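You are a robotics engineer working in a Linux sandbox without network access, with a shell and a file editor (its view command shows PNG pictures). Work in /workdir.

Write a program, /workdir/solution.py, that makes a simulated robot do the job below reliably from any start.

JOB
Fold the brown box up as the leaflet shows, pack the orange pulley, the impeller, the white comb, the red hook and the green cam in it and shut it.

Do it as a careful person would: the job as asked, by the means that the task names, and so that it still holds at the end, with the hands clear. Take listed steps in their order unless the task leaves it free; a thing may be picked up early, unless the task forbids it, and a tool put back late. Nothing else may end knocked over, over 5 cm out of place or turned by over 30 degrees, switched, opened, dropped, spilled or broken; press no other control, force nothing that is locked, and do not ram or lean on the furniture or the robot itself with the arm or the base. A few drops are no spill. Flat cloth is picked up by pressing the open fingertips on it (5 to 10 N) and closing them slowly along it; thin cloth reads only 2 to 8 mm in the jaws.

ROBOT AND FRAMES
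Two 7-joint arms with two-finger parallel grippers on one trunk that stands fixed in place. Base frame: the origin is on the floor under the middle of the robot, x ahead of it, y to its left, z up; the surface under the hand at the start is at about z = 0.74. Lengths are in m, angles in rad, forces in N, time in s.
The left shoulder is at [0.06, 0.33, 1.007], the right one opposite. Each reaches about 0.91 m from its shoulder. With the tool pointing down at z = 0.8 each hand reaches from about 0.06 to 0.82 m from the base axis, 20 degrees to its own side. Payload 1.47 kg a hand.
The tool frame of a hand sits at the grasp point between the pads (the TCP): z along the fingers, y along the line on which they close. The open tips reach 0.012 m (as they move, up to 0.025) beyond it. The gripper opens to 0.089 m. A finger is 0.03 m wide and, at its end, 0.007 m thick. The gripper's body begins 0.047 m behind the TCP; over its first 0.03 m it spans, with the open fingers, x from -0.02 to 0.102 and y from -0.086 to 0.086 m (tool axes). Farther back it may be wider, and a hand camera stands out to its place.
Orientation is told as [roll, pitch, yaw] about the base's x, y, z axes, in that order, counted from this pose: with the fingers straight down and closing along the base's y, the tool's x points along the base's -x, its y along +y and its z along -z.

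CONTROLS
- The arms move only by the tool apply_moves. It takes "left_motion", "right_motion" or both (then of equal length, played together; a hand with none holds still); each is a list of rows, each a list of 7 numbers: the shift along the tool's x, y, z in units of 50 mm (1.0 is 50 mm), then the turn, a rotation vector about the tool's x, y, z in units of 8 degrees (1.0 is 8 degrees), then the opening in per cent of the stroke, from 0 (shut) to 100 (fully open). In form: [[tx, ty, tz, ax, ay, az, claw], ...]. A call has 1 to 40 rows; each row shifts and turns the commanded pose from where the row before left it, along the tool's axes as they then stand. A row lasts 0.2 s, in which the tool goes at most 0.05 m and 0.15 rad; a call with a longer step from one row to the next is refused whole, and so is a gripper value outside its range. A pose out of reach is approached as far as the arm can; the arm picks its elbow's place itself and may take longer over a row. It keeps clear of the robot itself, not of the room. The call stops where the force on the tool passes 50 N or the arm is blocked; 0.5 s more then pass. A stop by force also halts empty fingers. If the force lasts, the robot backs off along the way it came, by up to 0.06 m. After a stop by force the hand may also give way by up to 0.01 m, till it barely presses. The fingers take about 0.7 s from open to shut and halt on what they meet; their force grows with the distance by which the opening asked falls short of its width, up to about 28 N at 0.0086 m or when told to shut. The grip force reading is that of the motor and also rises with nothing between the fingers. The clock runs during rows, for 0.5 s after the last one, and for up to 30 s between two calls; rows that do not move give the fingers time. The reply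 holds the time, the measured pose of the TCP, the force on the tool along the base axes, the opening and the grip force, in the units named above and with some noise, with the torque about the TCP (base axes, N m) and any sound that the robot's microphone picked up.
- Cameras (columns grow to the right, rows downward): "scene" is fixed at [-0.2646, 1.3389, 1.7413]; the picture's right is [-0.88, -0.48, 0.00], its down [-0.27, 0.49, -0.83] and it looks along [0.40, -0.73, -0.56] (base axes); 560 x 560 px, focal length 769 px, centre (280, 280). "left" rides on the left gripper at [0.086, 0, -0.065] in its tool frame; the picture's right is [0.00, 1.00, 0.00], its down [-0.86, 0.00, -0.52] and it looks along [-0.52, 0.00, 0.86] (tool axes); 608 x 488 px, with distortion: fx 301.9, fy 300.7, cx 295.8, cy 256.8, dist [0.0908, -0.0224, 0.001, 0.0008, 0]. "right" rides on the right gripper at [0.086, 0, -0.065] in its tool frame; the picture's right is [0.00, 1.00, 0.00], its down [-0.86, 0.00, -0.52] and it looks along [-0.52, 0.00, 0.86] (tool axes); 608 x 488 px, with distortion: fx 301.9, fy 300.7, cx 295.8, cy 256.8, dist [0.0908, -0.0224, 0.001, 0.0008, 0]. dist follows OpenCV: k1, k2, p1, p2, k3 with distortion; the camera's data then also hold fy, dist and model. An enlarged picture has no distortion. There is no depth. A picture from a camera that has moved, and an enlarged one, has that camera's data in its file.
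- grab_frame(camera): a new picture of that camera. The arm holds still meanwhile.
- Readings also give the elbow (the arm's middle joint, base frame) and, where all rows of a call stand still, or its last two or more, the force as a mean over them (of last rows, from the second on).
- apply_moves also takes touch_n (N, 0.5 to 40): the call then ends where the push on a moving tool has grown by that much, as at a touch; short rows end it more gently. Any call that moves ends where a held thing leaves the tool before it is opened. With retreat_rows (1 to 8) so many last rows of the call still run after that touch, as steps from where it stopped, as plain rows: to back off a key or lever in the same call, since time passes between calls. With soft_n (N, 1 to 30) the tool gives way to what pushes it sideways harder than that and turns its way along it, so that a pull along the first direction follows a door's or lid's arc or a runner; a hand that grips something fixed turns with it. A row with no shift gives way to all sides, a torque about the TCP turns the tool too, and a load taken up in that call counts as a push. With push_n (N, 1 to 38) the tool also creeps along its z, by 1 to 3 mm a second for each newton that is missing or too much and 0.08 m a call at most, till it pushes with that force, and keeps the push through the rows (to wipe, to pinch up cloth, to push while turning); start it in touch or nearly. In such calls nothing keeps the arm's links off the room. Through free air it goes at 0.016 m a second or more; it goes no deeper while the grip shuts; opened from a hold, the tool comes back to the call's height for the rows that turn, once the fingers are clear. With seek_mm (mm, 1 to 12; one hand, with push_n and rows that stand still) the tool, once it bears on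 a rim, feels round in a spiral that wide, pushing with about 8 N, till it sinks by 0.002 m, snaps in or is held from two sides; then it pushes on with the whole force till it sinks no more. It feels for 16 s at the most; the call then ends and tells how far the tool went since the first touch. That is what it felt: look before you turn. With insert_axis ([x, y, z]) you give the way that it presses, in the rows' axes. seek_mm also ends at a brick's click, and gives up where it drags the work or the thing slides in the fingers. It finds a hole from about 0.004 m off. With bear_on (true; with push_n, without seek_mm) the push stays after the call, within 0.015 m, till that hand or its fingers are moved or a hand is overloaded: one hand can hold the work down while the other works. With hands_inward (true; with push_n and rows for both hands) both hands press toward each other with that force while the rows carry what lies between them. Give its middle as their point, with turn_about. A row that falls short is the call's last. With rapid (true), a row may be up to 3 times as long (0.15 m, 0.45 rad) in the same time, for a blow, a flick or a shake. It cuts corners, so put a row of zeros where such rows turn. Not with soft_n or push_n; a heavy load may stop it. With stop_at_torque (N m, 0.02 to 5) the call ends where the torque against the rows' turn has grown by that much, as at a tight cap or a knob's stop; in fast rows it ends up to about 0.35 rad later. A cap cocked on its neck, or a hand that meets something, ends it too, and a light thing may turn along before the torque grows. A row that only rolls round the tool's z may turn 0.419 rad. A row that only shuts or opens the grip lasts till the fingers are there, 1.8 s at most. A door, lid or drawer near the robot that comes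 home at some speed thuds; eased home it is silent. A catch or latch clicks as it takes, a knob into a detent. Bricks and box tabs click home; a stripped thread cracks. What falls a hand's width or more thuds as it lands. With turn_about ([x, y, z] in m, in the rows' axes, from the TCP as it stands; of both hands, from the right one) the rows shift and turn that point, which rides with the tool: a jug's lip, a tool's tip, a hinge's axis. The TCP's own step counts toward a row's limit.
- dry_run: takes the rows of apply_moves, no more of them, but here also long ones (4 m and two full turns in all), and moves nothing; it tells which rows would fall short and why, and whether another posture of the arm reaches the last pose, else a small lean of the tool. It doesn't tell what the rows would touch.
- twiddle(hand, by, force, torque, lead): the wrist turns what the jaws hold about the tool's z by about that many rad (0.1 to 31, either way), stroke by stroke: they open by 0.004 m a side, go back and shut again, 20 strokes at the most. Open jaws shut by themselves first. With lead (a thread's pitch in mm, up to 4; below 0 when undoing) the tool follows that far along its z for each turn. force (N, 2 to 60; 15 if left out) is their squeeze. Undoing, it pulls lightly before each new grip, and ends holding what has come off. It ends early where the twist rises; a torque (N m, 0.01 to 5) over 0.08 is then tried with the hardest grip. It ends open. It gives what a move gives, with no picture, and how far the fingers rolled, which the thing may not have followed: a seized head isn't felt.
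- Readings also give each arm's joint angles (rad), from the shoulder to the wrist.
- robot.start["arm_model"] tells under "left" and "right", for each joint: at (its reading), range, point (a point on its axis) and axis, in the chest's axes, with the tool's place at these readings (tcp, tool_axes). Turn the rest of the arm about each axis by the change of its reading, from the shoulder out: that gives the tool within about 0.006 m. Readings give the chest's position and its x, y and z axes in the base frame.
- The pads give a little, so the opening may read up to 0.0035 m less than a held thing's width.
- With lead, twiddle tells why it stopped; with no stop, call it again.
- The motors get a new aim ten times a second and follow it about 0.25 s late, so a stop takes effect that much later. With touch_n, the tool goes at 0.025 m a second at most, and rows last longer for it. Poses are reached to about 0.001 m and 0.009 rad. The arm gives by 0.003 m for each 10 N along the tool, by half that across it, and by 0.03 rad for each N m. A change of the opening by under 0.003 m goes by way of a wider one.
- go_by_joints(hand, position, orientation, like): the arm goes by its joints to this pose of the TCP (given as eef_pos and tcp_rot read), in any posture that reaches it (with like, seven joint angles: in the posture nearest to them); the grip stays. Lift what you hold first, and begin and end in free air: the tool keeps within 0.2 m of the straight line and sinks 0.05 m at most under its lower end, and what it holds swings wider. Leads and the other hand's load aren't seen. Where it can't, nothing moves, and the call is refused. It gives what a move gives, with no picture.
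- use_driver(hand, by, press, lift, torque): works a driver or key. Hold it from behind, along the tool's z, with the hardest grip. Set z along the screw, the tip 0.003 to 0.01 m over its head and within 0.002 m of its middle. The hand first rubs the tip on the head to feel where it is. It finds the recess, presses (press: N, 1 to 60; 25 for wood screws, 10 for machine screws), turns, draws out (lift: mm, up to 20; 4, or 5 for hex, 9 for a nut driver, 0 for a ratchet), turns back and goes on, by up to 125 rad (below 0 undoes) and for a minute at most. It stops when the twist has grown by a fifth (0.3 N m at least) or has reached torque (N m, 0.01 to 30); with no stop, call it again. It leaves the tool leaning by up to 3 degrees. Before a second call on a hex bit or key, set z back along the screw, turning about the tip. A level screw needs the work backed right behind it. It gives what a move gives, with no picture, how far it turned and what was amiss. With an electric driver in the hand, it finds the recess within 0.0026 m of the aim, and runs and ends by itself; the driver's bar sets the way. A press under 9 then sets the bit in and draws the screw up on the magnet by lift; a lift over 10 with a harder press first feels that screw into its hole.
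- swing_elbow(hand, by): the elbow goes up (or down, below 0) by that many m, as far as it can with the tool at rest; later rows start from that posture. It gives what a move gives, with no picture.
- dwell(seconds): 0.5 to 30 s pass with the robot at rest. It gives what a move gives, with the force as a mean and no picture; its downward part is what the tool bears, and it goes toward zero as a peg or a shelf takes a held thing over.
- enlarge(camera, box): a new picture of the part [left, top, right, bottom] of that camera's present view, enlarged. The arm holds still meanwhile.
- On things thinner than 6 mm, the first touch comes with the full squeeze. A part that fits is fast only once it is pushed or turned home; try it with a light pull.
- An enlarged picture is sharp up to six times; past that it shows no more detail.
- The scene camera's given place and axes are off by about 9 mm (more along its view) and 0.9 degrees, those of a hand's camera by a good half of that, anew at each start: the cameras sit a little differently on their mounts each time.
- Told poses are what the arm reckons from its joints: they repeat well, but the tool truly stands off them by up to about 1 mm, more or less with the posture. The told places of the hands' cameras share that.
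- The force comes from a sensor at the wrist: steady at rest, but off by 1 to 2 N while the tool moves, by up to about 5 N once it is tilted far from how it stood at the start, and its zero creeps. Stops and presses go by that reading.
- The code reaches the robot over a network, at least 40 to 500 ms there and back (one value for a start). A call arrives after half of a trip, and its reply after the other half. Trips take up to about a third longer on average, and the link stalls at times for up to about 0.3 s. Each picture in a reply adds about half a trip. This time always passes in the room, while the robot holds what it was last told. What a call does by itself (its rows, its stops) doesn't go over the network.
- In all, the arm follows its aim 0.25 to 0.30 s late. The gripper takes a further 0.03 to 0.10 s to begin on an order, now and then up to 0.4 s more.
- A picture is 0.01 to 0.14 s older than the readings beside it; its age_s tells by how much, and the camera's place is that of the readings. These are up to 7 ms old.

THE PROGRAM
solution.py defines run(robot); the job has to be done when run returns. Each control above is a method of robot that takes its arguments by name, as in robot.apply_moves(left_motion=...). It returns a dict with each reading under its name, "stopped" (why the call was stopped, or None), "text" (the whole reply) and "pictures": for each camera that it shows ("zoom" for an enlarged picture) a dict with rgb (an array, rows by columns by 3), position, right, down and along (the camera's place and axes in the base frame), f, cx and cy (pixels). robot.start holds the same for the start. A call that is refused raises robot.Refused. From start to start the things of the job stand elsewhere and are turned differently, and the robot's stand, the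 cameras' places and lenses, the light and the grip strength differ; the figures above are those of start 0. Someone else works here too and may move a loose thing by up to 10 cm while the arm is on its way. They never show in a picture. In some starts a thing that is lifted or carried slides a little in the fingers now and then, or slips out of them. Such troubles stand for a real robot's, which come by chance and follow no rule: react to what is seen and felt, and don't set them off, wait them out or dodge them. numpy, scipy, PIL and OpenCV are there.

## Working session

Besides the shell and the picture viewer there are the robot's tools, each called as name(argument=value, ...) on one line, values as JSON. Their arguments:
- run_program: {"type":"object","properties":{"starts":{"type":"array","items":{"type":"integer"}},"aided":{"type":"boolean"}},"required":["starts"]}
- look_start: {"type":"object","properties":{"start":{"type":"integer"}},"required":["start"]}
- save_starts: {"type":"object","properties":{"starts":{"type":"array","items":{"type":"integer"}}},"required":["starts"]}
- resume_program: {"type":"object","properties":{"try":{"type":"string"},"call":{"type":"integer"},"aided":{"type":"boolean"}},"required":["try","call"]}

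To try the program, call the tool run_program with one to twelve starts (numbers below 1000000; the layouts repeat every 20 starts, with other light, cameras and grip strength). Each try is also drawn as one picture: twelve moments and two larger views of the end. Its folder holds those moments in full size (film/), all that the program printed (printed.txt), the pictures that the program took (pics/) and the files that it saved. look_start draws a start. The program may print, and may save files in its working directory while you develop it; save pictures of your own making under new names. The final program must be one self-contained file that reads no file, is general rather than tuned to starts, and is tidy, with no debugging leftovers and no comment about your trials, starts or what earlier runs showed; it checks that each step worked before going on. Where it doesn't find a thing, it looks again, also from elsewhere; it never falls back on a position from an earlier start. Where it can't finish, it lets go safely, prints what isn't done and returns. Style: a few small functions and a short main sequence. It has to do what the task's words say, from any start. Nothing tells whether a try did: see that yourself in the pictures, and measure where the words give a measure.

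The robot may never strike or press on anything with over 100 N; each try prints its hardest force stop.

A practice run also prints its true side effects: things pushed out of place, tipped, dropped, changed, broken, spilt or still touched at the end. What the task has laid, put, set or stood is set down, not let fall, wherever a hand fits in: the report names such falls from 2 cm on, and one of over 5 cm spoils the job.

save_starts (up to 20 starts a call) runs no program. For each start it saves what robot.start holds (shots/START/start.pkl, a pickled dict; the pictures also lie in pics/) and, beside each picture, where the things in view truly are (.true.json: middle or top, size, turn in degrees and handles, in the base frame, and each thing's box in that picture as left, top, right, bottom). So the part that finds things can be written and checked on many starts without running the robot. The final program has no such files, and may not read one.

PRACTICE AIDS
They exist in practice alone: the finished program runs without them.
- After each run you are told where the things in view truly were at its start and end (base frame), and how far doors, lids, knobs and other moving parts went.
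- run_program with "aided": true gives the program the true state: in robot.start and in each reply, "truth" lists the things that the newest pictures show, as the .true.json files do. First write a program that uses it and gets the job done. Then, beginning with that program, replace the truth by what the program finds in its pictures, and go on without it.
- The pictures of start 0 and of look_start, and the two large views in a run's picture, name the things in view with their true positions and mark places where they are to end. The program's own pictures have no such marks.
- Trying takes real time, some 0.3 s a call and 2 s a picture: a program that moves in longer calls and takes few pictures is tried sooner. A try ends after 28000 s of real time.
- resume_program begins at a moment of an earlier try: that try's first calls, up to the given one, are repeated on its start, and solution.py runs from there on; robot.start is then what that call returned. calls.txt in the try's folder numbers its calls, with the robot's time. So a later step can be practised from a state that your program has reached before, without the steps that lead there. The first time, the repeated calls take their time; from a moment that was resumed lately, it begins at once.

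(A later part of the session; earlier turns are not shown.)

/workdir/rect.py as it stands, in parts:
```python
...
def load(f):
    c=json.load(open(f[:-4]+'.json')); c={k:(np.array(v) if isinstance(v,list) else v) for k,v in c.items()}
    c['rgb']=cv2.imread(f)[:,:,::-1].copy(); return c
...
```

View /workdir/pics/a.png

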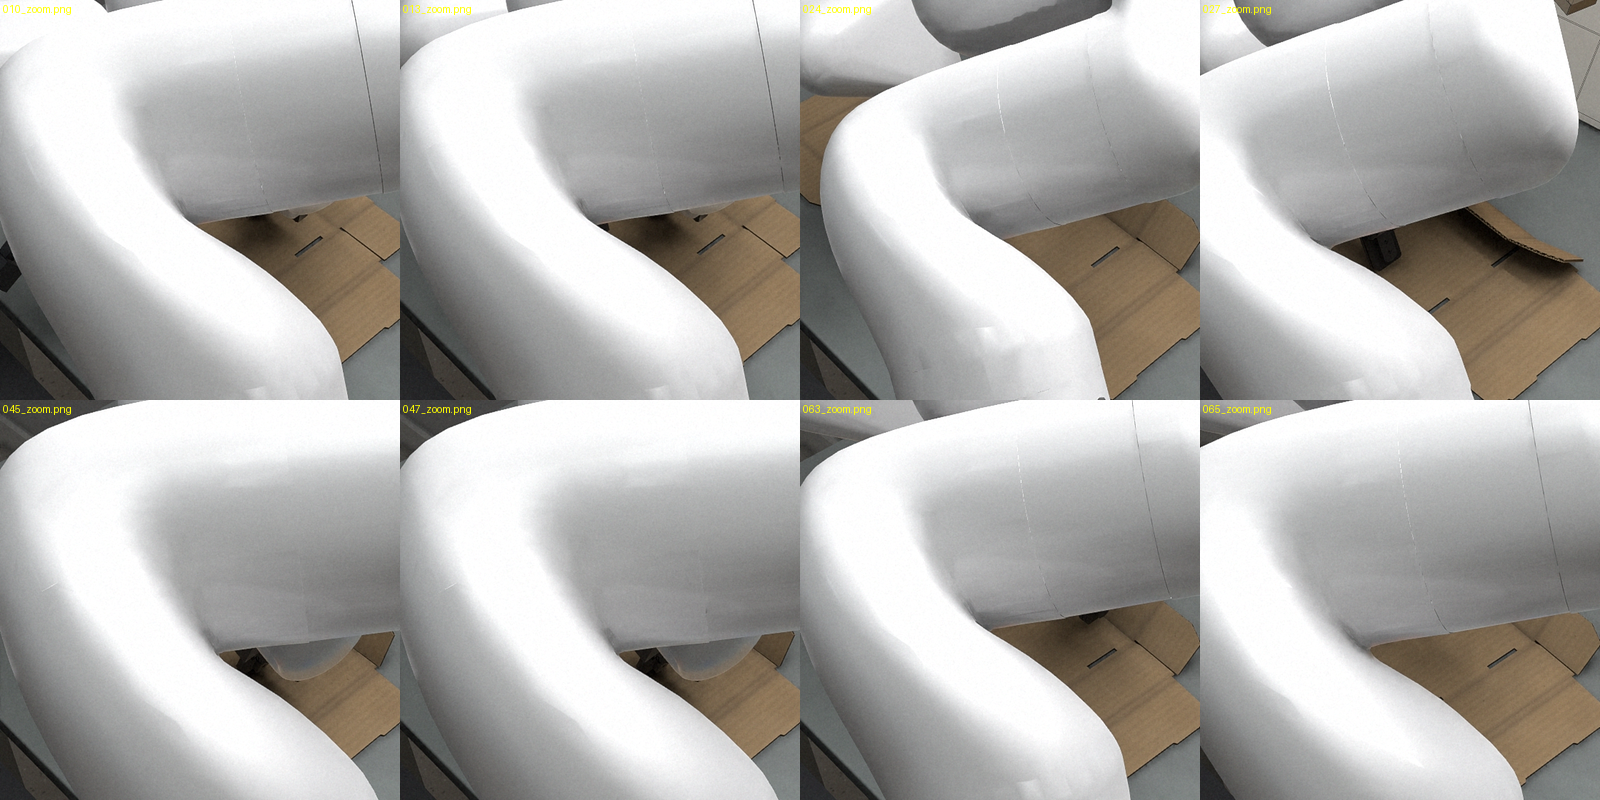

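View /workdir/runs/014_start2/film.png

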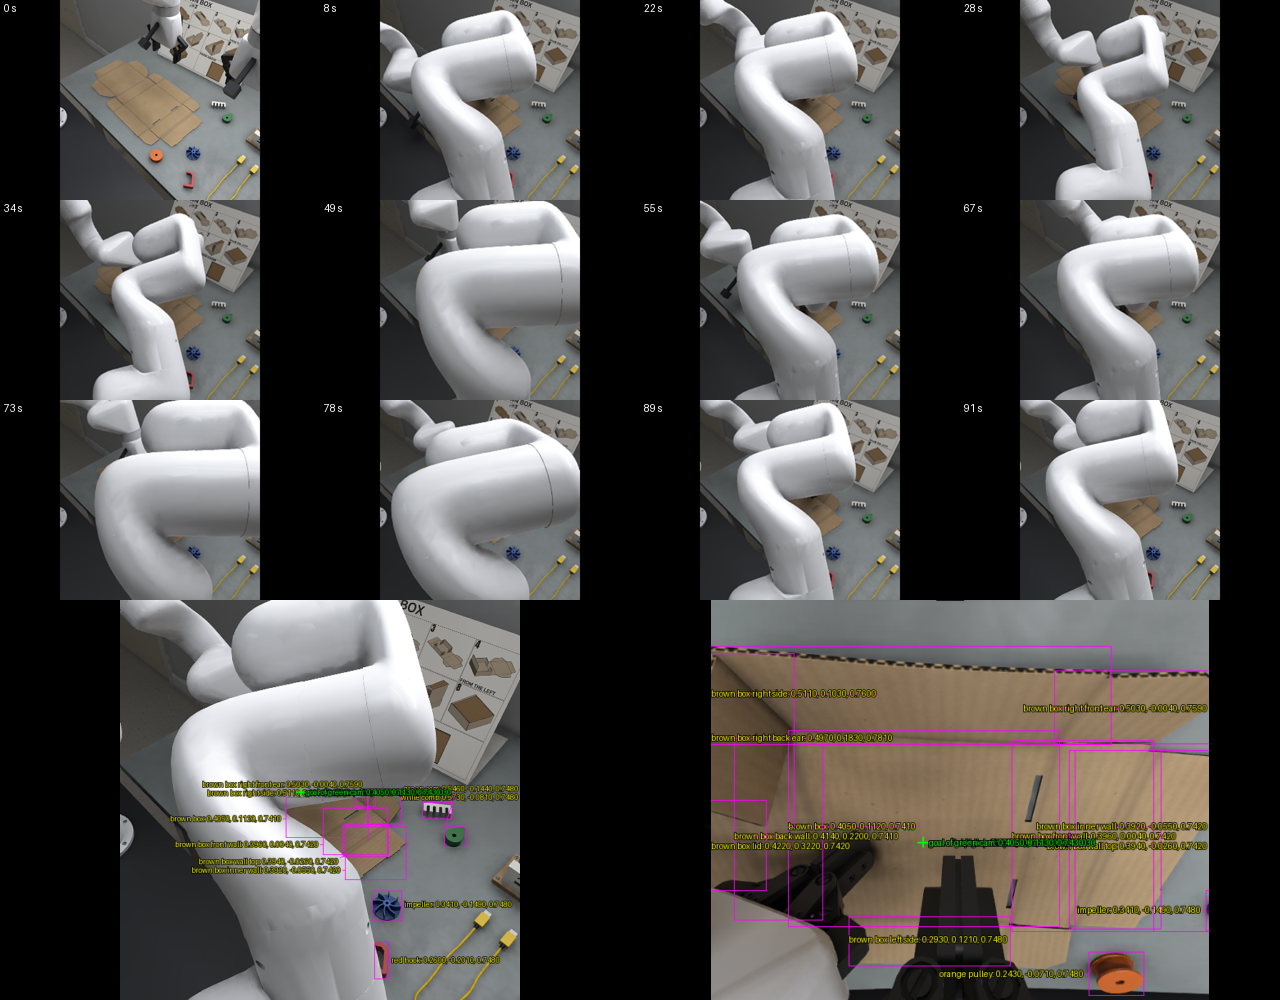

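```bash
cd /workdir; ls; cat lib.py; cat steps.py; cat solution.py
```

```text
__pycache__
geo.py
lib.py
mont.py
pics
rect.py
runs
shots
solution.py
start0
steps.py
top.py
import numpy as np, json, os
from scipy.spatial.transform import Rotation as Rot
np.set_printoptions(precision=4,suppress=True,linewidth=200)
R0=np.diag([-1.,1,-1]); D=np.pi/180
def rot(rpy): return Rot.from_euler('xyz',rpy).as_matrix()@R0
def rpy(R): return Rot.from_matrix(R@R0).as_euler('xyz').tolist()
def Rx(a): return Rot.from_euler('x',a*D).as_matrix()
def Ry(a): return Rot.from_euler('y',a*D).as_matrix()
def Rz(a): return Rot.from_euler('z',a*D).as_matrix()
def tipz(w): return 0.012+np.sqrt(0.055**2-(w/2-0.009)**2)-0.04204
A=lambda *a: np.array(a,float)
class Bot:
    def __init__(s,robot):
        s.r=robot; s.last=None; s.take(robot.start); s.cmd={}
        for h in('left','right'): s.sync(h)
        s.w={h:s.last[h+'_width'] for h in('left','right')}
        s.T={}; s.truth(robot.start)
    def take(s,r):
        if 'left_eef_pos' in r: s.last=r
        return r
    def pose(s,h): return np.array(s.last[h+'_eef_pos']),rot(s.last[h+'_tcp_rot'])
    def sync(s,h): s.cmd[h]=s.pose(h)
    def truth(s,r):
        T={t['name']:t for t in r.get('truth',[])}; s.T.update(T)
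        if 'brown box' in T:
            b=T['brown box']; s.c=A(b['centre'][0],b['centre'][1],0.74); s.B=Rz(b['yaw'])
        return T
    def W(s,p): return s.c+s.B@np.array(p)/1000
    def L(s,p): return s.B.T@(np.array(p)-s.c)*1000
    def at(s,p,R,w=0,off=(0,0,0)):
        """pose with the tool point off (mm from the middle of the tips) at box point p (mm); w mm"""
        R=s.B@R; w=w/1000
        return s.W(p)-R@(np.array(off)/1000+A(0,0,tipz(w))),R,w
    def rows(s,h,way,step,turn):
        p,R=s.cmd[h]; w0=s.w[h]; out=[]
        for q,Q,w in way:
            rv=Rot.from_matrix(R.T@Q).as_rotvec()
            out.append((p,R,w0,q,rv,w,max(1,int(np.ceil(max(np.linalg.norm(q-p)/step,np.linalg.norm(rv)/turn)-1e-6)))))
            p,R,w0=q,Q,w
        return out
    def move(s,left=None,right=None,step=0.04,turn=0.14,hold=0,tag=None,**kw):
        ways={h:s.rows(h,w,step,turn) for h,w in(('left',left),('right',right)) if w}
        ns=np.max([[x[-1] for x in w] for w in ways.values()],0); rows={}; ends={}
        for h,way in ways.items():
            rows[h]=[]; ends[h]=[]
            for (p,R,w0,q,rv,w,_),n in zip(way,ns):
                for i in range(n):
                    Ri=R@Rot.from_rotvec(rv*i/n).as_matrix(); wi=w0+(w-w0)*(i+1)/n
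                    rows[h].append([*(Ri.T@(q-p)/n/0.05),*(rv/n/(8*D)),float(np.clip(wi/0.0889*100,0,100))])
                    ends[h].append((p+(q-p)*(i+1)/n,R@Rot.from_rotvec(rv*(i+1)/n).as_matrix(),wi))
            rows[h]+=[[0]*6+[rows[h][-1][-1]]]*hold; ends[h]+=[ends[h][-1]]*hold
        N=len(rows[h])
        for i in range(0,N,40):
            r=s.take(s.r.apply_moves(**{h+'_motion':[[float(x) for x in y] for y in v[i:i+40]] for h,v in rows.items()},**kw))
            for h in rows:
                e=ends[h][min(N,i+40)-1]; s.cmd[h]=e[:2]; s.w[h]=e[2]
                if r['stopped']: s.sync(h)
                elif 'push_n' in kw:
                    ax=e[1]@np.array(kw.get('insert_axis',[0,0,1.])); want=s.pose(h)[0]-0.0003*np.array(r[h+'_wrist_force'])
                    s.cmd[h]=(e[0]+ax*(ax@(want-e[0])),e[1])
            if r['stopped']: break
        if tag or r['stopped']: s.show(tag or '',list(rows))
        for h in rows:
            if np.linalg.norm(r[h+'_wrist_force'])<1.2 and np.linalg.norm(s.pose(h)[0]-s.cmd[h][0])>0.0016: s.sync(h)
        return r
    def show(s,tag,hs=('left','right')):
        r=s.last; o=f"[{r['t']}] {tag}"
        for h in hs:
            p,R=s.pose(h); w=r[h+'_width']
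            o+=f" {h[0].upper()} tip{s.L(p+R[:,2]*tipz(w)).round(1)} err{(s.B.T@(p-s.cmd[h][0])*1000).round(1)} F{(s.B.T@r.get(h+'_mean force',r[h+'_wrist_force'])).round(1)} w{w*1000:.1f}"
        extra=[l for l in r['text'].split('\n') if not l.startswith(('stops so far','left_','right_','chest','t:','left joints','right joints'))]
        print(o,*[e[:70].replace('the force on the tool changed by as','TOUCH') for e in extra])
    def tip(s,h,off=(0,0,0),cmd=False):
        p,R=s.cmd[h] if cmd else s.pose(h); return s.L(p+R@(np.array(off)/1000+A(0,0,tipz(s.w[h]))))
    def push(s,h,d,n,way=None,hold=4,**kw):
        return s.move(**{h:way or [(*s.cmd[h],s.w[h])]},hold=hold,push_n=n,insert_axis=(s.cmd[h][1].T@s.B@np.array(d,float)).tolist(),**kw)
    def spin(s,h,a):
        n=int(np.ceil(abs(a)*D/0.41)); s.take(s.r.apply_moves(**{h+'_motion':[[0,0,0,0,0,a/n/8,min(100,s.w[h]/0.000889)]]*n})); s.sync(h)
    def goto(s,h,pose,like=None):
        kw={'like':like} if like is not None else {}
        r=s.take(s.r.go_by_joints(hand=h,position=pose[0].tolist(),orientation=rpy(pose[1]),**kw)); s.sync(h)
        s.move(**{h:[pose]}); return r
    def look(s,tag='',cam='scene',half=0.2,mid=(0,0,20),set=False):
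        if cam=='scene':
            c=s.scene; d=s.W(mid)-c['position']; z=d@c['along']; x=c['f']*(d@c['right'])/z+c['cx']; y=c['f']*(d@c['down'])/z+c['cy']; k=c['f']*half/z
            r=s.r.enlarge(camera='scene',box=[int(max(0,x-k)),int(max(0,y-k)),int(min(560,x+k)),int(min(560,y+k))])
        else: r=s.take(s.r.grab_frame(camera=cam))
        T={t['name']:t for t in r.get('truth',[])}; s.T.update(T); b=T.get('brown box')
        print('  look',tag,(s.L(b['centre']).round(0),b['yaw'],b['tilt']) if b else '',{n[10:]:t['now'] for n,t in T.items() if 'now' in t and abs(t['now'])>0.9})
        if set: s.truth(r)
        return r
def start(robot,src=None):
    b=Bot(robot)
    if 'scene' in robot.start['pictures']: b.scene=robot.start['pictures']['scene']
    if src is not None:
        import pickle; b.scene=pickle.load(open(f'/workdir/shots/{src}/start.pkl','rb'))['pictures']['scene']
        b.truth({'truth':json.load(open(f'/workdir/shots/{src}/pics/000_scene.true.json'))['things']})
    return b
from lib import *
UP={'left':R0,'right':Rz(180)@R0}; SIDE={'left':1,'right':-1}; OTHER={'left':'right','right':'left'}
def lean(h,a): return Rx(-SIDE[h]*a)@UP[h]
def bear(b,h):
    b.push(h,(0,0,-1),25,hold=6,bear_on=True,tag='bear')
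def side(b,s):
    h='left' if s<0 else 'right'; o=OTHER[h]; R=UP[h]; Ro=lean(o,20)
    b.move(**{h:[b.at((s*162,0,75),R),b.at((s*162,0,3),R)],o:[b.at((-s*45,0,75),Ro),b.at((-s*45,0,6),Ro)]},tag='down')
    bear(b,o)
    b.push(h,(0,0,-1),2,hold=3,tag='table')
    b.push(h,(-s,0,0),14,hold=7,tag='edge')
    p=b.tip(h,cmd=True); z0=b.tip(h)[2]
    way=[b.at((p[0]-s*53*(1-np.cos(a*D)),0,p[2]+53*np.sin(a*D)),R) for a in np.arange(2,41,2.)]
    b.push(h,(-s,0,0),14,way,hold=1,tag='rise'); b.look()
    q=b.tip(h); hinge=q[0]-s*np.sqrt(53**2-(q[2]-z0)**2); print('hinge',hinge+-s*15)
    b.move(**{h:[b.at((hinge+s*47*np.cos(a*D),0,z0+47*np.sin(a*D)),R) for a in np.arange(48,146,6.)]},hold=1,tag='over'); b.look()
    b.move(**{h:[b.at((hinge+s*20,0,75),R)]},step=0.015,tag='free'); b.look(set=True)
def ear(b,h,s):
    e=SIDE[h]; R=UP[h]; hu,hv=s*93,e*78.5; way=[]
    for a in np.arange(-25,181,15.):
        d=A(-s*np.sin(a*D),e*np.cos(a*D)); n=A(s*np.cos(a*D),e*np.sin(a*D))
        c=A(hu,hv)+42*d+n*(1.5+15*abs(n[0])+7*abs(n[1]))
        way.append(b.at((*c,20),R))
    first=b.L(way[0][0]); b.move(**{h:[b.at((*first[:2],80),R),way[0]]})
    b.move(**{h:way[1:]},hold=1,tag='ear'); b.look()
    c=b.tip(h); b.move(**{h:[b.at((c[0]-s*25,c[1]-e*15,25),R),b.at((c[0]-s*25,c[1]-e*15,80),R)]}); b.look()
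def ears(b,h):
    o=OTHER[h]; Ro=lean(o,20); e=SIDE[h]
    b.move(**{h:[b.at((b.tip(h)[0],e*60,90),UP[h]),b.at((0,e*130,90),UP[h])],o:[b.at((b.tip(o)[0],-e*60,90),Ro),b.at((0,-e*50,90),Ro)]})
    b.move(**{o:[b.at((0,-e*50,6),Ro)]}); bear(b,o)
    for s in (-1,1): ear(b,h,s)
import sys; sys.path.insert(0,'/workdir')
from steps import *
def run(robot):
    b=start(robot)
    b.move(left=[b.at((-130,50,150),R0,0)],right=[b.at((45,-200,200),R0,0)])
    b.spin('right',180); b.show('spun')
    side(b,-1)
    b.move(right=[b.at((45,0,75),lean('right',20))])
    side(b,1)
    b.move(left=[b.at((-45,0,80),lean('left',20))])
    ears(b,'left')
    b.move(right=[b.at((0,-50,90),lean('right',20))])
    ears(b,'right')
    b.look(set=True)
```

```bash
cd /workdir; cat rect.py top.py mont.py geo.py; ls runs; cat shots/2/pics/*scene*.true.json | head -150
```

```text
import json,numpy as np,cv2
def load(f):
    c=json.load(open(f[:-4]+'.json')); c={k:(np.array(v) if isinstance(v,list) else v) for k,v in c.items()}
    c['rgb']=cv2.imread(f)[:,:,::-1].copy(); return c
def project(c,P):
    d=P-c['position']; z=d@c['along']; x=d@c['right']/z; y=d@c['down']/z
    if 'dist' in c:
        k1,k2,p1,p2,k3=c['dist']; r=x*x+y*y; g=1+k1*r+k2*r*r+k3*r**3
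        x,y=x*g+2*p1*x*y+p2*(r+2*x*x), y*g+p1*(r+2*y*y)+2*p2*x*y
    return np.stack([c['f']*x+c['cx'],c.get('fy',c['f'])*y+c['cy']],-1)
if __name__=='__main__':
    cen=np.array([0.484,0.125,0.743]); y=np.radians(2); U=np.array([np.cos(y),np.sin(y),0]); V=np.array([-np.sin(y),np.cos(y),0])
    s=0.0003
    vs=np.arange(-0.21,0.35,s); us=np.arange(-0.15,0.02,s)
    P=cen+us[:,None,None]*U+vs[None,:,None]*V
    out=np.zeros(P.shape,np.uint8)
    for f,(a,b) in zip(['003','007','010'],[(-1,-0.03),(-0.03,0.15),(0.15,1)]):
        c=load(f'runs/003_start12/pics/{f}_zoom.png'); m=project(c,P).astype(np.float32)
        im=cv2.remap(c['rgb'],m[...,0]-.5,m[...,1]-.5,cv2.INTER_CUBIC); k=(vs>=a)&(vs<b); out[:,k]=im[:,k]
    for v in range(-200,350,10):
        x=int(round((v/1000+0.21)/s)); cv2.line(out,(x,0),(x,out.shape[0] if v%50==0 else 10),(255,255,0),1)
        if v%50==0: cv2.putText(out,str(v),(x+2,22),0,0.5,(255,255,255))
    for u in range(-150,20,10):
        x=int(round((u/1000+0.15)/s)); cv2.line(out,(0,x),(out.shape[1] if u%50==0 else 10,x),(255,255,0),1)
    cv2.imwrite('pics/a.png',out[:,:,::-1])
import pickle,json,numpy as np,cv2
from rect import project
s=0.0025; xs=np.arange(0.9,0.05,-s); ys=np.arange(0.62,-0.38,-s)
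P=np.stack(np.broadcast_arrays(xs[:,None],ys[None,:],0.742),-1)
tiles=[]
for k in range(20):
    c=pickle.load(open(f'shots/{k}/start.pkl','rb'))['pictures']['scene']; m=project(c,P).astype(np.float32)
    im=cv2.remap(c['rgb'],m[...,0]-.5,m[...,1]-.5,cv2.INTER_LINEAR)
    for x in np.arange(0.1,0.9,0.1):
        for y in np.arange(-0.3,0.61,0.1): cv2.circle(im,(int((0.62-y)/s),int((0.9-x)/s)),3 if abs(y)<1e-6 and abs(x-0.4)<1e-6 else 1,(255,255,0),-1)
    cv2.putText(im,str(k),(5,20),0,0.7,(0,255,0),2); tiles.append(im)
cv2.imwrite('pics/a.png',np.vstack([np.hstack(tiles[i:i+5]) for i in range(0,20,5)])[:,:,::-1])
import sys,glob
from PIL import Image, ImageDraw
import os
# usage: mont.py out cols size files...
out,cols,size=sys.argv[1],int(sys.argv[2]),int(sys.argv[3]); fs=sys.argv[4:]
ims=[Image.open(f).convert('RGB') for f in fs]
ims=[im.resize((size,int(size*im.height/im.width)),Image.LANCZOS) for im in ims]
h=max(i.height for i in ims); rows=-(-len(ims)//cols)
W=Image.new('RGB',(cols*size,rows*h))
for i,im in enumerate(ims):
    ImageDraw.Draw(im).text((3,3),os.path.basename(fs[i]),fill=(255,255,0)); W.paste(im,((i%cols)*size,(i//cols)*h))
W.save(out)
import json,numpy as np,collections
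acc=collections.defaultdict(list)
for s in range(20):
    T={}
    for c in ['scene','left','right']:
        for t in json.load(open(f'shots/{s}/pics/000_{c}.true.json'))['things']: T[t['name']]=t
    b=T['brown box']; y=np.radians(b['yaw']); c=np.array(b['centre'])
    R=np.array([[np.cos(y),np.sin(y),0],[-np.sin(y),np.cos(y),0],[0,0,1]])
    for n,t in T.items():
        if n.startswith('brown box ') and 'pivot' in t:
            acc[n].append(np.r_[R@(np.array(t['centre'])-c),R@(np.array(t['pivot'])-c),R@np.array(t['axis']), R@(np.array(t.get('handles',[c])[0])-c)])
        if n in('box leaflet','wiring chart'): print(s,n,t['centre'],t['yaw'], b['centre'], b['yaw'])
np.set_printoptions(precision=4,suppress=True,linewidth=200)
for n,a in acc.items(): print(n,len(a),np.mean(a,0))
002_start6
003_start12
004_start2
005_start2
006_start2
007_start10
008_start2
009_start2
010_start2
011_start2
012_start2
013_start2
014_start2
{"time_s": 0.0, "things": [{"name": "brown box", "centre": [0.393, 0.109, 0.741], "size": [0.173, 0.163, 0.003], "yaw": -2.0, "tilt": 0, "foot_top_z": [0.74, 0.743], "box": [177, 235, 343, 361]}, {"name": "orange pulley", "centre": [0.243, -0.071, 0.748], "size": [0.042, 0.04, 0.017], "yaw": 82.0, "tilt": 0, "foot_top_z": [0.74, 0.757], "box": [252, 418, 288, 456]}, {"name": "brown box inside", "top": [0.393, 0.111, 0.743], "size": [0.146, 0.126], "yaw": -2.0}, {"name": "impeller", "centre": [0.341, -0.149, 0.748], "size": [0.048, 0.046, 0.017], "yaw": -36.0, "tilt": 0, "foot_top_z": [0.74, 0.757], "box": [353, 407, 394, 449]}, {"name": "white comb", "centre": [0.573, -0.081, 0.748], "size": [0.054, 0.022, 0.016], "yaw": 126.0, "tilt": 0, "foot_top_z": [0.74, 0.756], "box": [423, 283, 464, 306]}, {"name": "red hook", "centre": [0.26, -0.201, 0.748], "size":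 [0.05, 0.031, 0.017], "yaw": 37.0, "tilt": 0, "foot_top_z": [0.74, 0.757], "box": [345, 478, 376, 530]}, {"name": "green cam", "centre": [0.546, -0.144, 0.748], "size": [0.045, 0.032, 0.016], "yaw": -4.0, "tilt": 0, "foot_top_z": [0.74, 0.756], "box": [454, 317, 484, 346]}, {"name": "brown box right side", "centre": [0.506, 0.106, 0.741], "moves": "turns", "axis": [-0.03, -1.0, 0.0], "pivot": [0.48, 0.107, 0.741], "now": -0.0, "shut_open": [90.0, 0.0], "box": [269, 220, 366, 291]}, {"name": "brown box right front ear", "centre": [0.503, -0.001, 0.741], "handles": [[0.498, -0.024, 0.741]], "moves": "turns", "axis": [-1.0, 0.03, 0.0], "pivot": [0.505, 0.028, 0.741], "now": -0.0, "shut_open": [90.0, 0.0], "box": [343, 274, 391, 315]}, {"name": "brown box front wall", "centre": [0.39, 0.001, 0.741], "moves": "turns", "axis": [-1.0, 0.03, 0.0], "pivot": [0.391, 0.028, 0.741], "now": -0.0, "shut_open": [90.0, 0.0], "box": [251, 293, 371, 388]}, {"name": "brown box right back ear", "centre": [0.509, 0.214, 0.741], "handles": [[0.506, 0.236, 0.741]], "moves": "turns", "axis": [1.0, -0.03, 0.0], "pivot": [0.509, 0.184, 0.741], "now": 0.0, "shut_open": [90.0, 0.0], "box": [245, 205, 292, 235]}, {"name": "brown box back wall", "centre": [0.396, 0.218, 0.741], "moves": "turns", "axis": [1.0, -0.03, 0.0], "pivot": [0.395, 0.191, 0.741], "now": -0.0, "shut_open": [90.0, 0.0], "box": [156, 218, 267, 292]}, {"name": "brown box wall top", "centre": [0.389, -0.029, 0.741], "moves": "turns", "axis": [-1.0, 0.03, 0.0], "pivot": [0.389, -0.025, 0.741], "now": -0.0, "shut_open": [90.0, 0.0], "box": [280, 315, 372, 388]}, {"name": "brown box inner wall", "centre": [0.388, -0.058, 0.741], "handles": [[0.388, -0.076, 0.741]], "moves": "turns", "axis": [-1.0, 0.03, 0.0], "pivot": [0.389, -0.032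, 0.741], "now": -0.0, "shut_open": [90.0, 0.0], "box": [283, 318, 399, 413]}, {"name": "brown box left side", "centre": [0.28, 0.113, 0.741], "moves": "turns", "axis": [0.03, 1.0, 0.0], "pivot": [0.307, 0.112, 0.741], "now": -0.0, "shut_open": [90.0, 0.0], "box": [148, 294, 250, 383]}, {"name": "brown box left front ear", "centre": [0.277, 0.005, 0.741], "handles": [[0.287, -0.018, 0.741]], "moves": "turns", "axis": [-1.0, 0.03, 0.0], "pivot": [0.277, 0.034, 0.741], "now": -0.0, "shut_open": [90.0, 0.0], "box": [220, 361, 278, 408]}]}
```

View /workdir/start0/pics/000_scene.png

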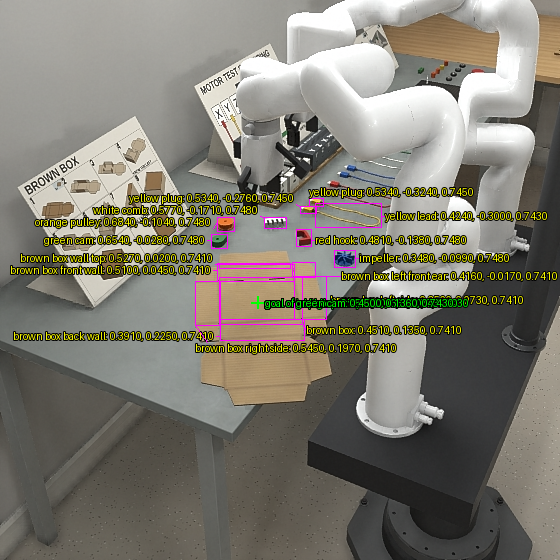

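```bash
cd /workdir; ls pics runs/002_start6/pics runs/003_start12/pics; cat runs/013_start2/printed.txt | head -60; cat runs/014_start2/printed.txt | head -60
```

```text
pics:
a.png
b.png
ov0.png
ov1.png

runs/002_start6/pics:
000_left.json
000_left.png
000_right.json
000_right.png
000_scene.json
000_scene.png
001_zoom.json
001_zoom.png
002_zoom.json
002_zoom.png
003_zoom.json
003_zoom.png
004_zoom.json
004_zoom.png
005_zoom.json
005_zoom.png
006_zoom.json
006_zoom.png
007_zoom.json
007_zoom.png
008_zoom.json
008_zoom.png
009_zoom.json
009_zoom.png
010_zoom.json
010_zoom.png
011_zoom.json
011_zoom.png

runs/003_start12/pics:
000_left.json
000_left.png
000_right.json
000_right.png
000_scene.json
000_scene.png
002_left.json
002_left.png
003_zoom.json
003_zoom.png
005_left.json
005_left.png
007_zoom.json
007_zoom.png
009_left.json
009_left.png
010_zoom.json
010_zoom.png
[36.6] 55 L tip[-131.7   -1.1   43.7] err[-3.6 -1.1  4.1] F[-13.3  -0.9  11.8] w0.0
  look  (array([-0.,  1.,  1.]), -2.0, 0) {'left side': 53.8}
[38.6] 70 L tip[-119.1   -1.2   50.4] err[-1.9 -1.2  5.2] F[-8.4  0.9 12.7] w0.0
  look  (array([1., 1., 1.]), -2.0, 0) {'left side': 69.7}
[40.5] 85 L tip[-105.1   -1.1   54. ] err[ 0.1 -1.1  6.2] F[-4.1  0.9 11.4] w0.0
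  look  (array([1., 1., 1.]), -2.0, 0) {'left side': 85.4}
[42.5] rel L tip[-107.1    0.7   64.1] err[-0.3  0.7  0.8] F[0. 0. 0.] w0.0
  look  (array([1., 1., 1.]), -2.0, 0) {'left side': 42.5}
  look  (array([-0.,  1.,  1.]), -2.0, 0) {'left side': 42.5}
[57.0] 90 L tip[-102.4    0.3   30.9] err[-1.5  0.3  0.9] F[-4.2 -0.5  1.6] w0.0
  look  (array([-0.,  1.,  1.]), -2.0, 0) {'left side': 89.9}
[59.0] release L tip[-135.1    0.2   30.7] err[-0.2  0.2  0.7] F[-0.5  0.1 -0.2] w0.0
  look  (array([-0.,  1.,  1.]), -2.0, 0) {'left side': 51.4}
[61.3] 105 L tip[-95.7   0.4  30.5] err[-2.4  0.4  0.5] F[-4.9 -1.3  0.9] w0.0
  look  (array([-0.,  1.,  1.]), -2.0, 0) {'left side': 103.1}
[63.5] release L tip[-135.     0.1   30.4] err[-0.1  0.1  0.4] F[-0.1 -0.   0.1] w0.0
  look  (array([-0.,  1.,  1.]), -2.0, 0) {'left side': 51.9}
[65.8] 115 L tip[-90.    1.3  29.4] err[-2.3  1.2 -0.6] F[-5.3 -0.1 -0.1] w0.0
  look  (array([-0.,  1.,  1.]), -2.0, 0) {'left side': 114.0}
[68.0] release L tip[-135.1    0.3   30.6] err[-0.2  0.3  0.6] F[-0.   0.  -0.1] w0.0
  look  (array([-0.,  1.,  1.]), -2.0, 0) {'left side': 57.9}
[70.6] 125 L tip[-83.6   1.3  29.8] err[-2.5  1.2 -0.2] F[-4.6 -0.1  0.2] w0.0
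  look  (array([-0.,  1.,  1.]), -2.0, 0) {'left side': 124.3}
[72.9] release L tip[-135.7    0.9   30.9] err[-0.8  0.9  0.9] F[-0.1  0.2 -0.2] w0.0
  look  (array([-0.,  1.,  1.]), -2.0, 0) {'left side': 64.0}
[75.9] 140 L tip[-70.6   0.8  30.1] err[-3.5  0.7  0.1] F[-9.2 -0.1  2.9] w0.0
  look  (array([-0.,  1.,  1.]), -2.0, 0) {'left side': 138.5, 'left back ear': -7.4, 'left front ear': -7.5}
[78.5] release L tip[-135.     0.7   30.3] err[-0.1  0.7  0.3] F[-0.2  0.1 -0.2] w0.0
  look  (array([-0.,  1.,  1.]), -2.0, 0) {'left side': 72.2, 'left back ear': -0.8, 'left front ear': -0.8}
  look  (array([-0.,  1.,  1.]), -2.0, 0) {'left side': 72.2, 'left back ear': -0.8, 'left front ear': -0.8}
[78.5] end L tip[-135.     0.7   30.3] err[-0.1  0.7  0.3] F[-0.2  0.1 -0.2] w0.0 R tip[39.2 -0.1  3.7] err[-0.4  0.3 -0.1] F[ 3.6 -2.  25.9] w0.0
[4.8] spun L tip[-129.1   49.3  150. ] err[ 0.9 -0.7 -0. ] F[-0.   0.1  0.1] w0.0 R tip[  45.  -200.3  199.9] err[0. 0. 0.] F[-0.4 -0.   0.1] w0.0
[7.8] down L tip[-161.5   -0.3    3.3] err[ 0.5 -0.3  0.3] F[0.1 0.  0.1] w0.0 R tip[44.4  1.7  6.5] err[-0.6  1.6  0.4] F[-0.2 -0.  -0.2] w0.0
[10.0] bear R tip[46.1  3.1  3.8] err[1.7 1.2 7.4] F[-5.8 -5.8 19.3] w0.0
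[11.4] table L tip[-161.3    0.1    0.3] err[0.7 0.1 0. ] F[0.  0.  0.2] w0.0
[13.6] edge L tip[-147.     1.4    0.2] err[-3.6  1.3 -0.1] F[-8.6  0.3  4.3] w0.0
[18.4] rise L tip[-133.9    3.    32.5] err[-3.8  2.7 -1.8] F[-12.8   2.2   4.3] w0.0
  look  (array([10.,  4.,  1.]), -2.0, 0) {'left side': 37.3}
hinge -76.84592478269177
[22.4] over L tip[-56.6  -0.1  33.9] err[-2.7 -0.1  6.1] F[-0.1 -0.  -0.1] w0.0 left hand out of reach, approached as far as the arm can: row 16 (row 
  look  (array([13.,  4.,  1.]), -1.0, 0) {'left side': 13.9}
[24.1] free L tip[-113.4   -0.1   74. ] err[-1.6 -0.1 -1. ] F[0.2 0.1 0.2] w0.0
  look  (array([13.,  4.,  1.]), -1.0, 0) {'left side': 13.9}
[28.4] down L tip[-43.9  -0.    6.1] err[ 1.1 -0.   0.1] F[ 0.2 -0.1  0.5] w0.0 R tip[162.1  -0.3   2.4] err[-0.1 -0.3 -0.6] F[-0.2 -0.3 -0.2] w0.0
[30.4] bear L tip[-43.6  -0.3   3.4] err[ 1.5 -0.2  7.9] F[-7.7  3.9 23.3] w0.0
[31.8] table R tip[161.8   0.4   1.1] err[-0.3  0.4  0.8] F[-0.5 -0.3  1.2] w0.0
[34.1] edge R tip[154.3  -1.6   2.6] err[ 4.1 -1.7  2.3] F[10.7  2.2  0.5] w0.0
[38.9] rise R tip[139.3  -2.5  38.7] err[ 3.2 -2.6  4.4] F[10.6 -0.4  4.8] w0.0
  look  (array([-1., -2.,  1.]), -2.0, 0) {'right side': 45.0, 'left side': 13.9}
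hinge 85.46610981576418
[43.3] over R tip[63.6 -0.9 33.6] err[ 0.7 -1.   3.4] F[ 7.8 -0.3  5.6] w0.0
  look  (array([-1., -2.,  1.]), -2.0, 0) {'right side': 142.1, 'left side': 13.9, 'right back ear': -14.4, 'right front ear': -14.4}
[45.2] free R tip[115.6  -0.5  73.3] err[-4.9 -0.5 -1.7] F[-0.4 -0.2  0.2] w0.0
  look  (array([ 0., -2.,  1.]), -2.0, 0) {'left side': 13.9, 'right side': 72.7, 'right back ear': -1.8, 'right front ear': -1.8}
[53.1] bear R tip[  1.  -48.1   3.7] err[1.  1.6 7.4] F[-5.5 -5.5 19.7] w0.0
[58.5] ear L tip[-68.3  39.6  21.3] err[ 0.3 -0.7  1.3] F[0.2 0.1 0. ] w0.0
  look  (array([1., 1., 1.]), -2.0, 0) {'left side': 13.9, 'right front ear': -1.8, 'right side': 72.7}
  look  (array([1., 1., 1.]), -2.0, 0) {'right front ear': -1.8, 'right side': 72.7, 'left side': 13.9}
[67.0] ear L tip[68.2 41.2 19.7] err[-0.4  1.  -0.3] F[-0.4 -0.1  0.4] w0.0
  look  (array([1., 2., 1.]), -2.0, 0) {'right back ear': 166.3, 'right side': 65.6, 'right front ear': -1.8, 'left side': 13.9}
  look  (array([1., 2., 1.]), -2.0, 0) {'right back ear': 89.3, 'right side': 65.6, 'right front ear': -1.8, 'left side': 13.9}
[76.2] bear L tip[ 0.8 49.5  3.2] err[ 0.8 -0.3  7.3] F[-6.1  4.7 21.6] w0.0
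[82.2] ear R tip[-67.9 -40.2  19.1] err[ 0.5 -0.1 -0.9] F[-0.3 -0.   0. ] w0.0
  look  (array([3., 0., 1.]), -2.0, 0) {'left side': 13.9, 'right back ear': 89.1, 'right side': 65.6}
  look  (array([3., 0., 1.]), -2.0, 0) {'right back ear': 89.1, 'right side': 65.6, 'left side': 13.9}
[89.2] ear R tip[ 68.4 -39.4  18.8] err[-0.2  0.7 -1.2] F[-0.2 -0.2  0. ] w0.0
  look  (array([-1.,  1.,  1.]), -5.0, 0) {'right side': 43.5, 'right front ear': -2.7, 'right back ear': 89.0, 'left side': 13.9}
  look  (array([-1.,  1.,  1.]), -5.0, 0) {'right back ear': 89.0, 'right side': 43.5, 'left side': 13.9, 'right front ear': -2.7}
  look  (array([-1.,  1.,  1.]), -5.0, 0) {'right back ear': 89.0, 'right side': 43.5, 'left side': 13.9, 'right front ear': -2.7}
```

```bash
cd /workdir; python3 mont.py pics/a.png 4 400 runs/002_start6/pics/0{01,02,03,04,05,06,07,08,09,10,11}_zoom.png; grep -o '"name": "goal[^}]*}' shots/0/pics/000_scene.true.json; python3 -c "
import json
d=json.load(open('shots/0/pics/000_scene.true.json'))
print(d.keys())
for t in d['things']: print(t['name'], {k:v for k,v in t.items() if k in ('shut_open','handles','top','size')})
"
```

```text
dict_keys(['time_s', 'things'])
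brown box {'size': [0.173, 0.163, 0.003]}
orange pulley {'size': [0.042, 0.04, 0.017]}
brown box inside {'top': [0.45, 0.136, 0.743], 'size': [0.146, 0.126]}
impeller {'size': [0.048, 0.046, 0.017]}
white comb {'size': [0.054, 0.022, 0.016]}
red hook {'size': [0.05, 0.031, 0.017]}
green cam {'size': [0.045, 0.032, 0.016]}
yellow plug {'size': [0.016, 0.011, 0.041]}
yellow plug {'size': [0.016, 0.011, 0.041]}
brown box front wall {'shut_open': [90.0, 0.0]}
brown box left side {'shut_open': [90.0, 0.0]}
yellow lead {}
brown box wall top {'shut_open': [90.0, 0.0]}
brown box back wall {'shut_open': [90.0, 0.0]}
brown box right side {'shut_open': [90.0, 0.0]}
brown box left front ear {'handles': [[0.437, -0.03, 0.741]], 'shut_open': [90.0, 0.0]}
```

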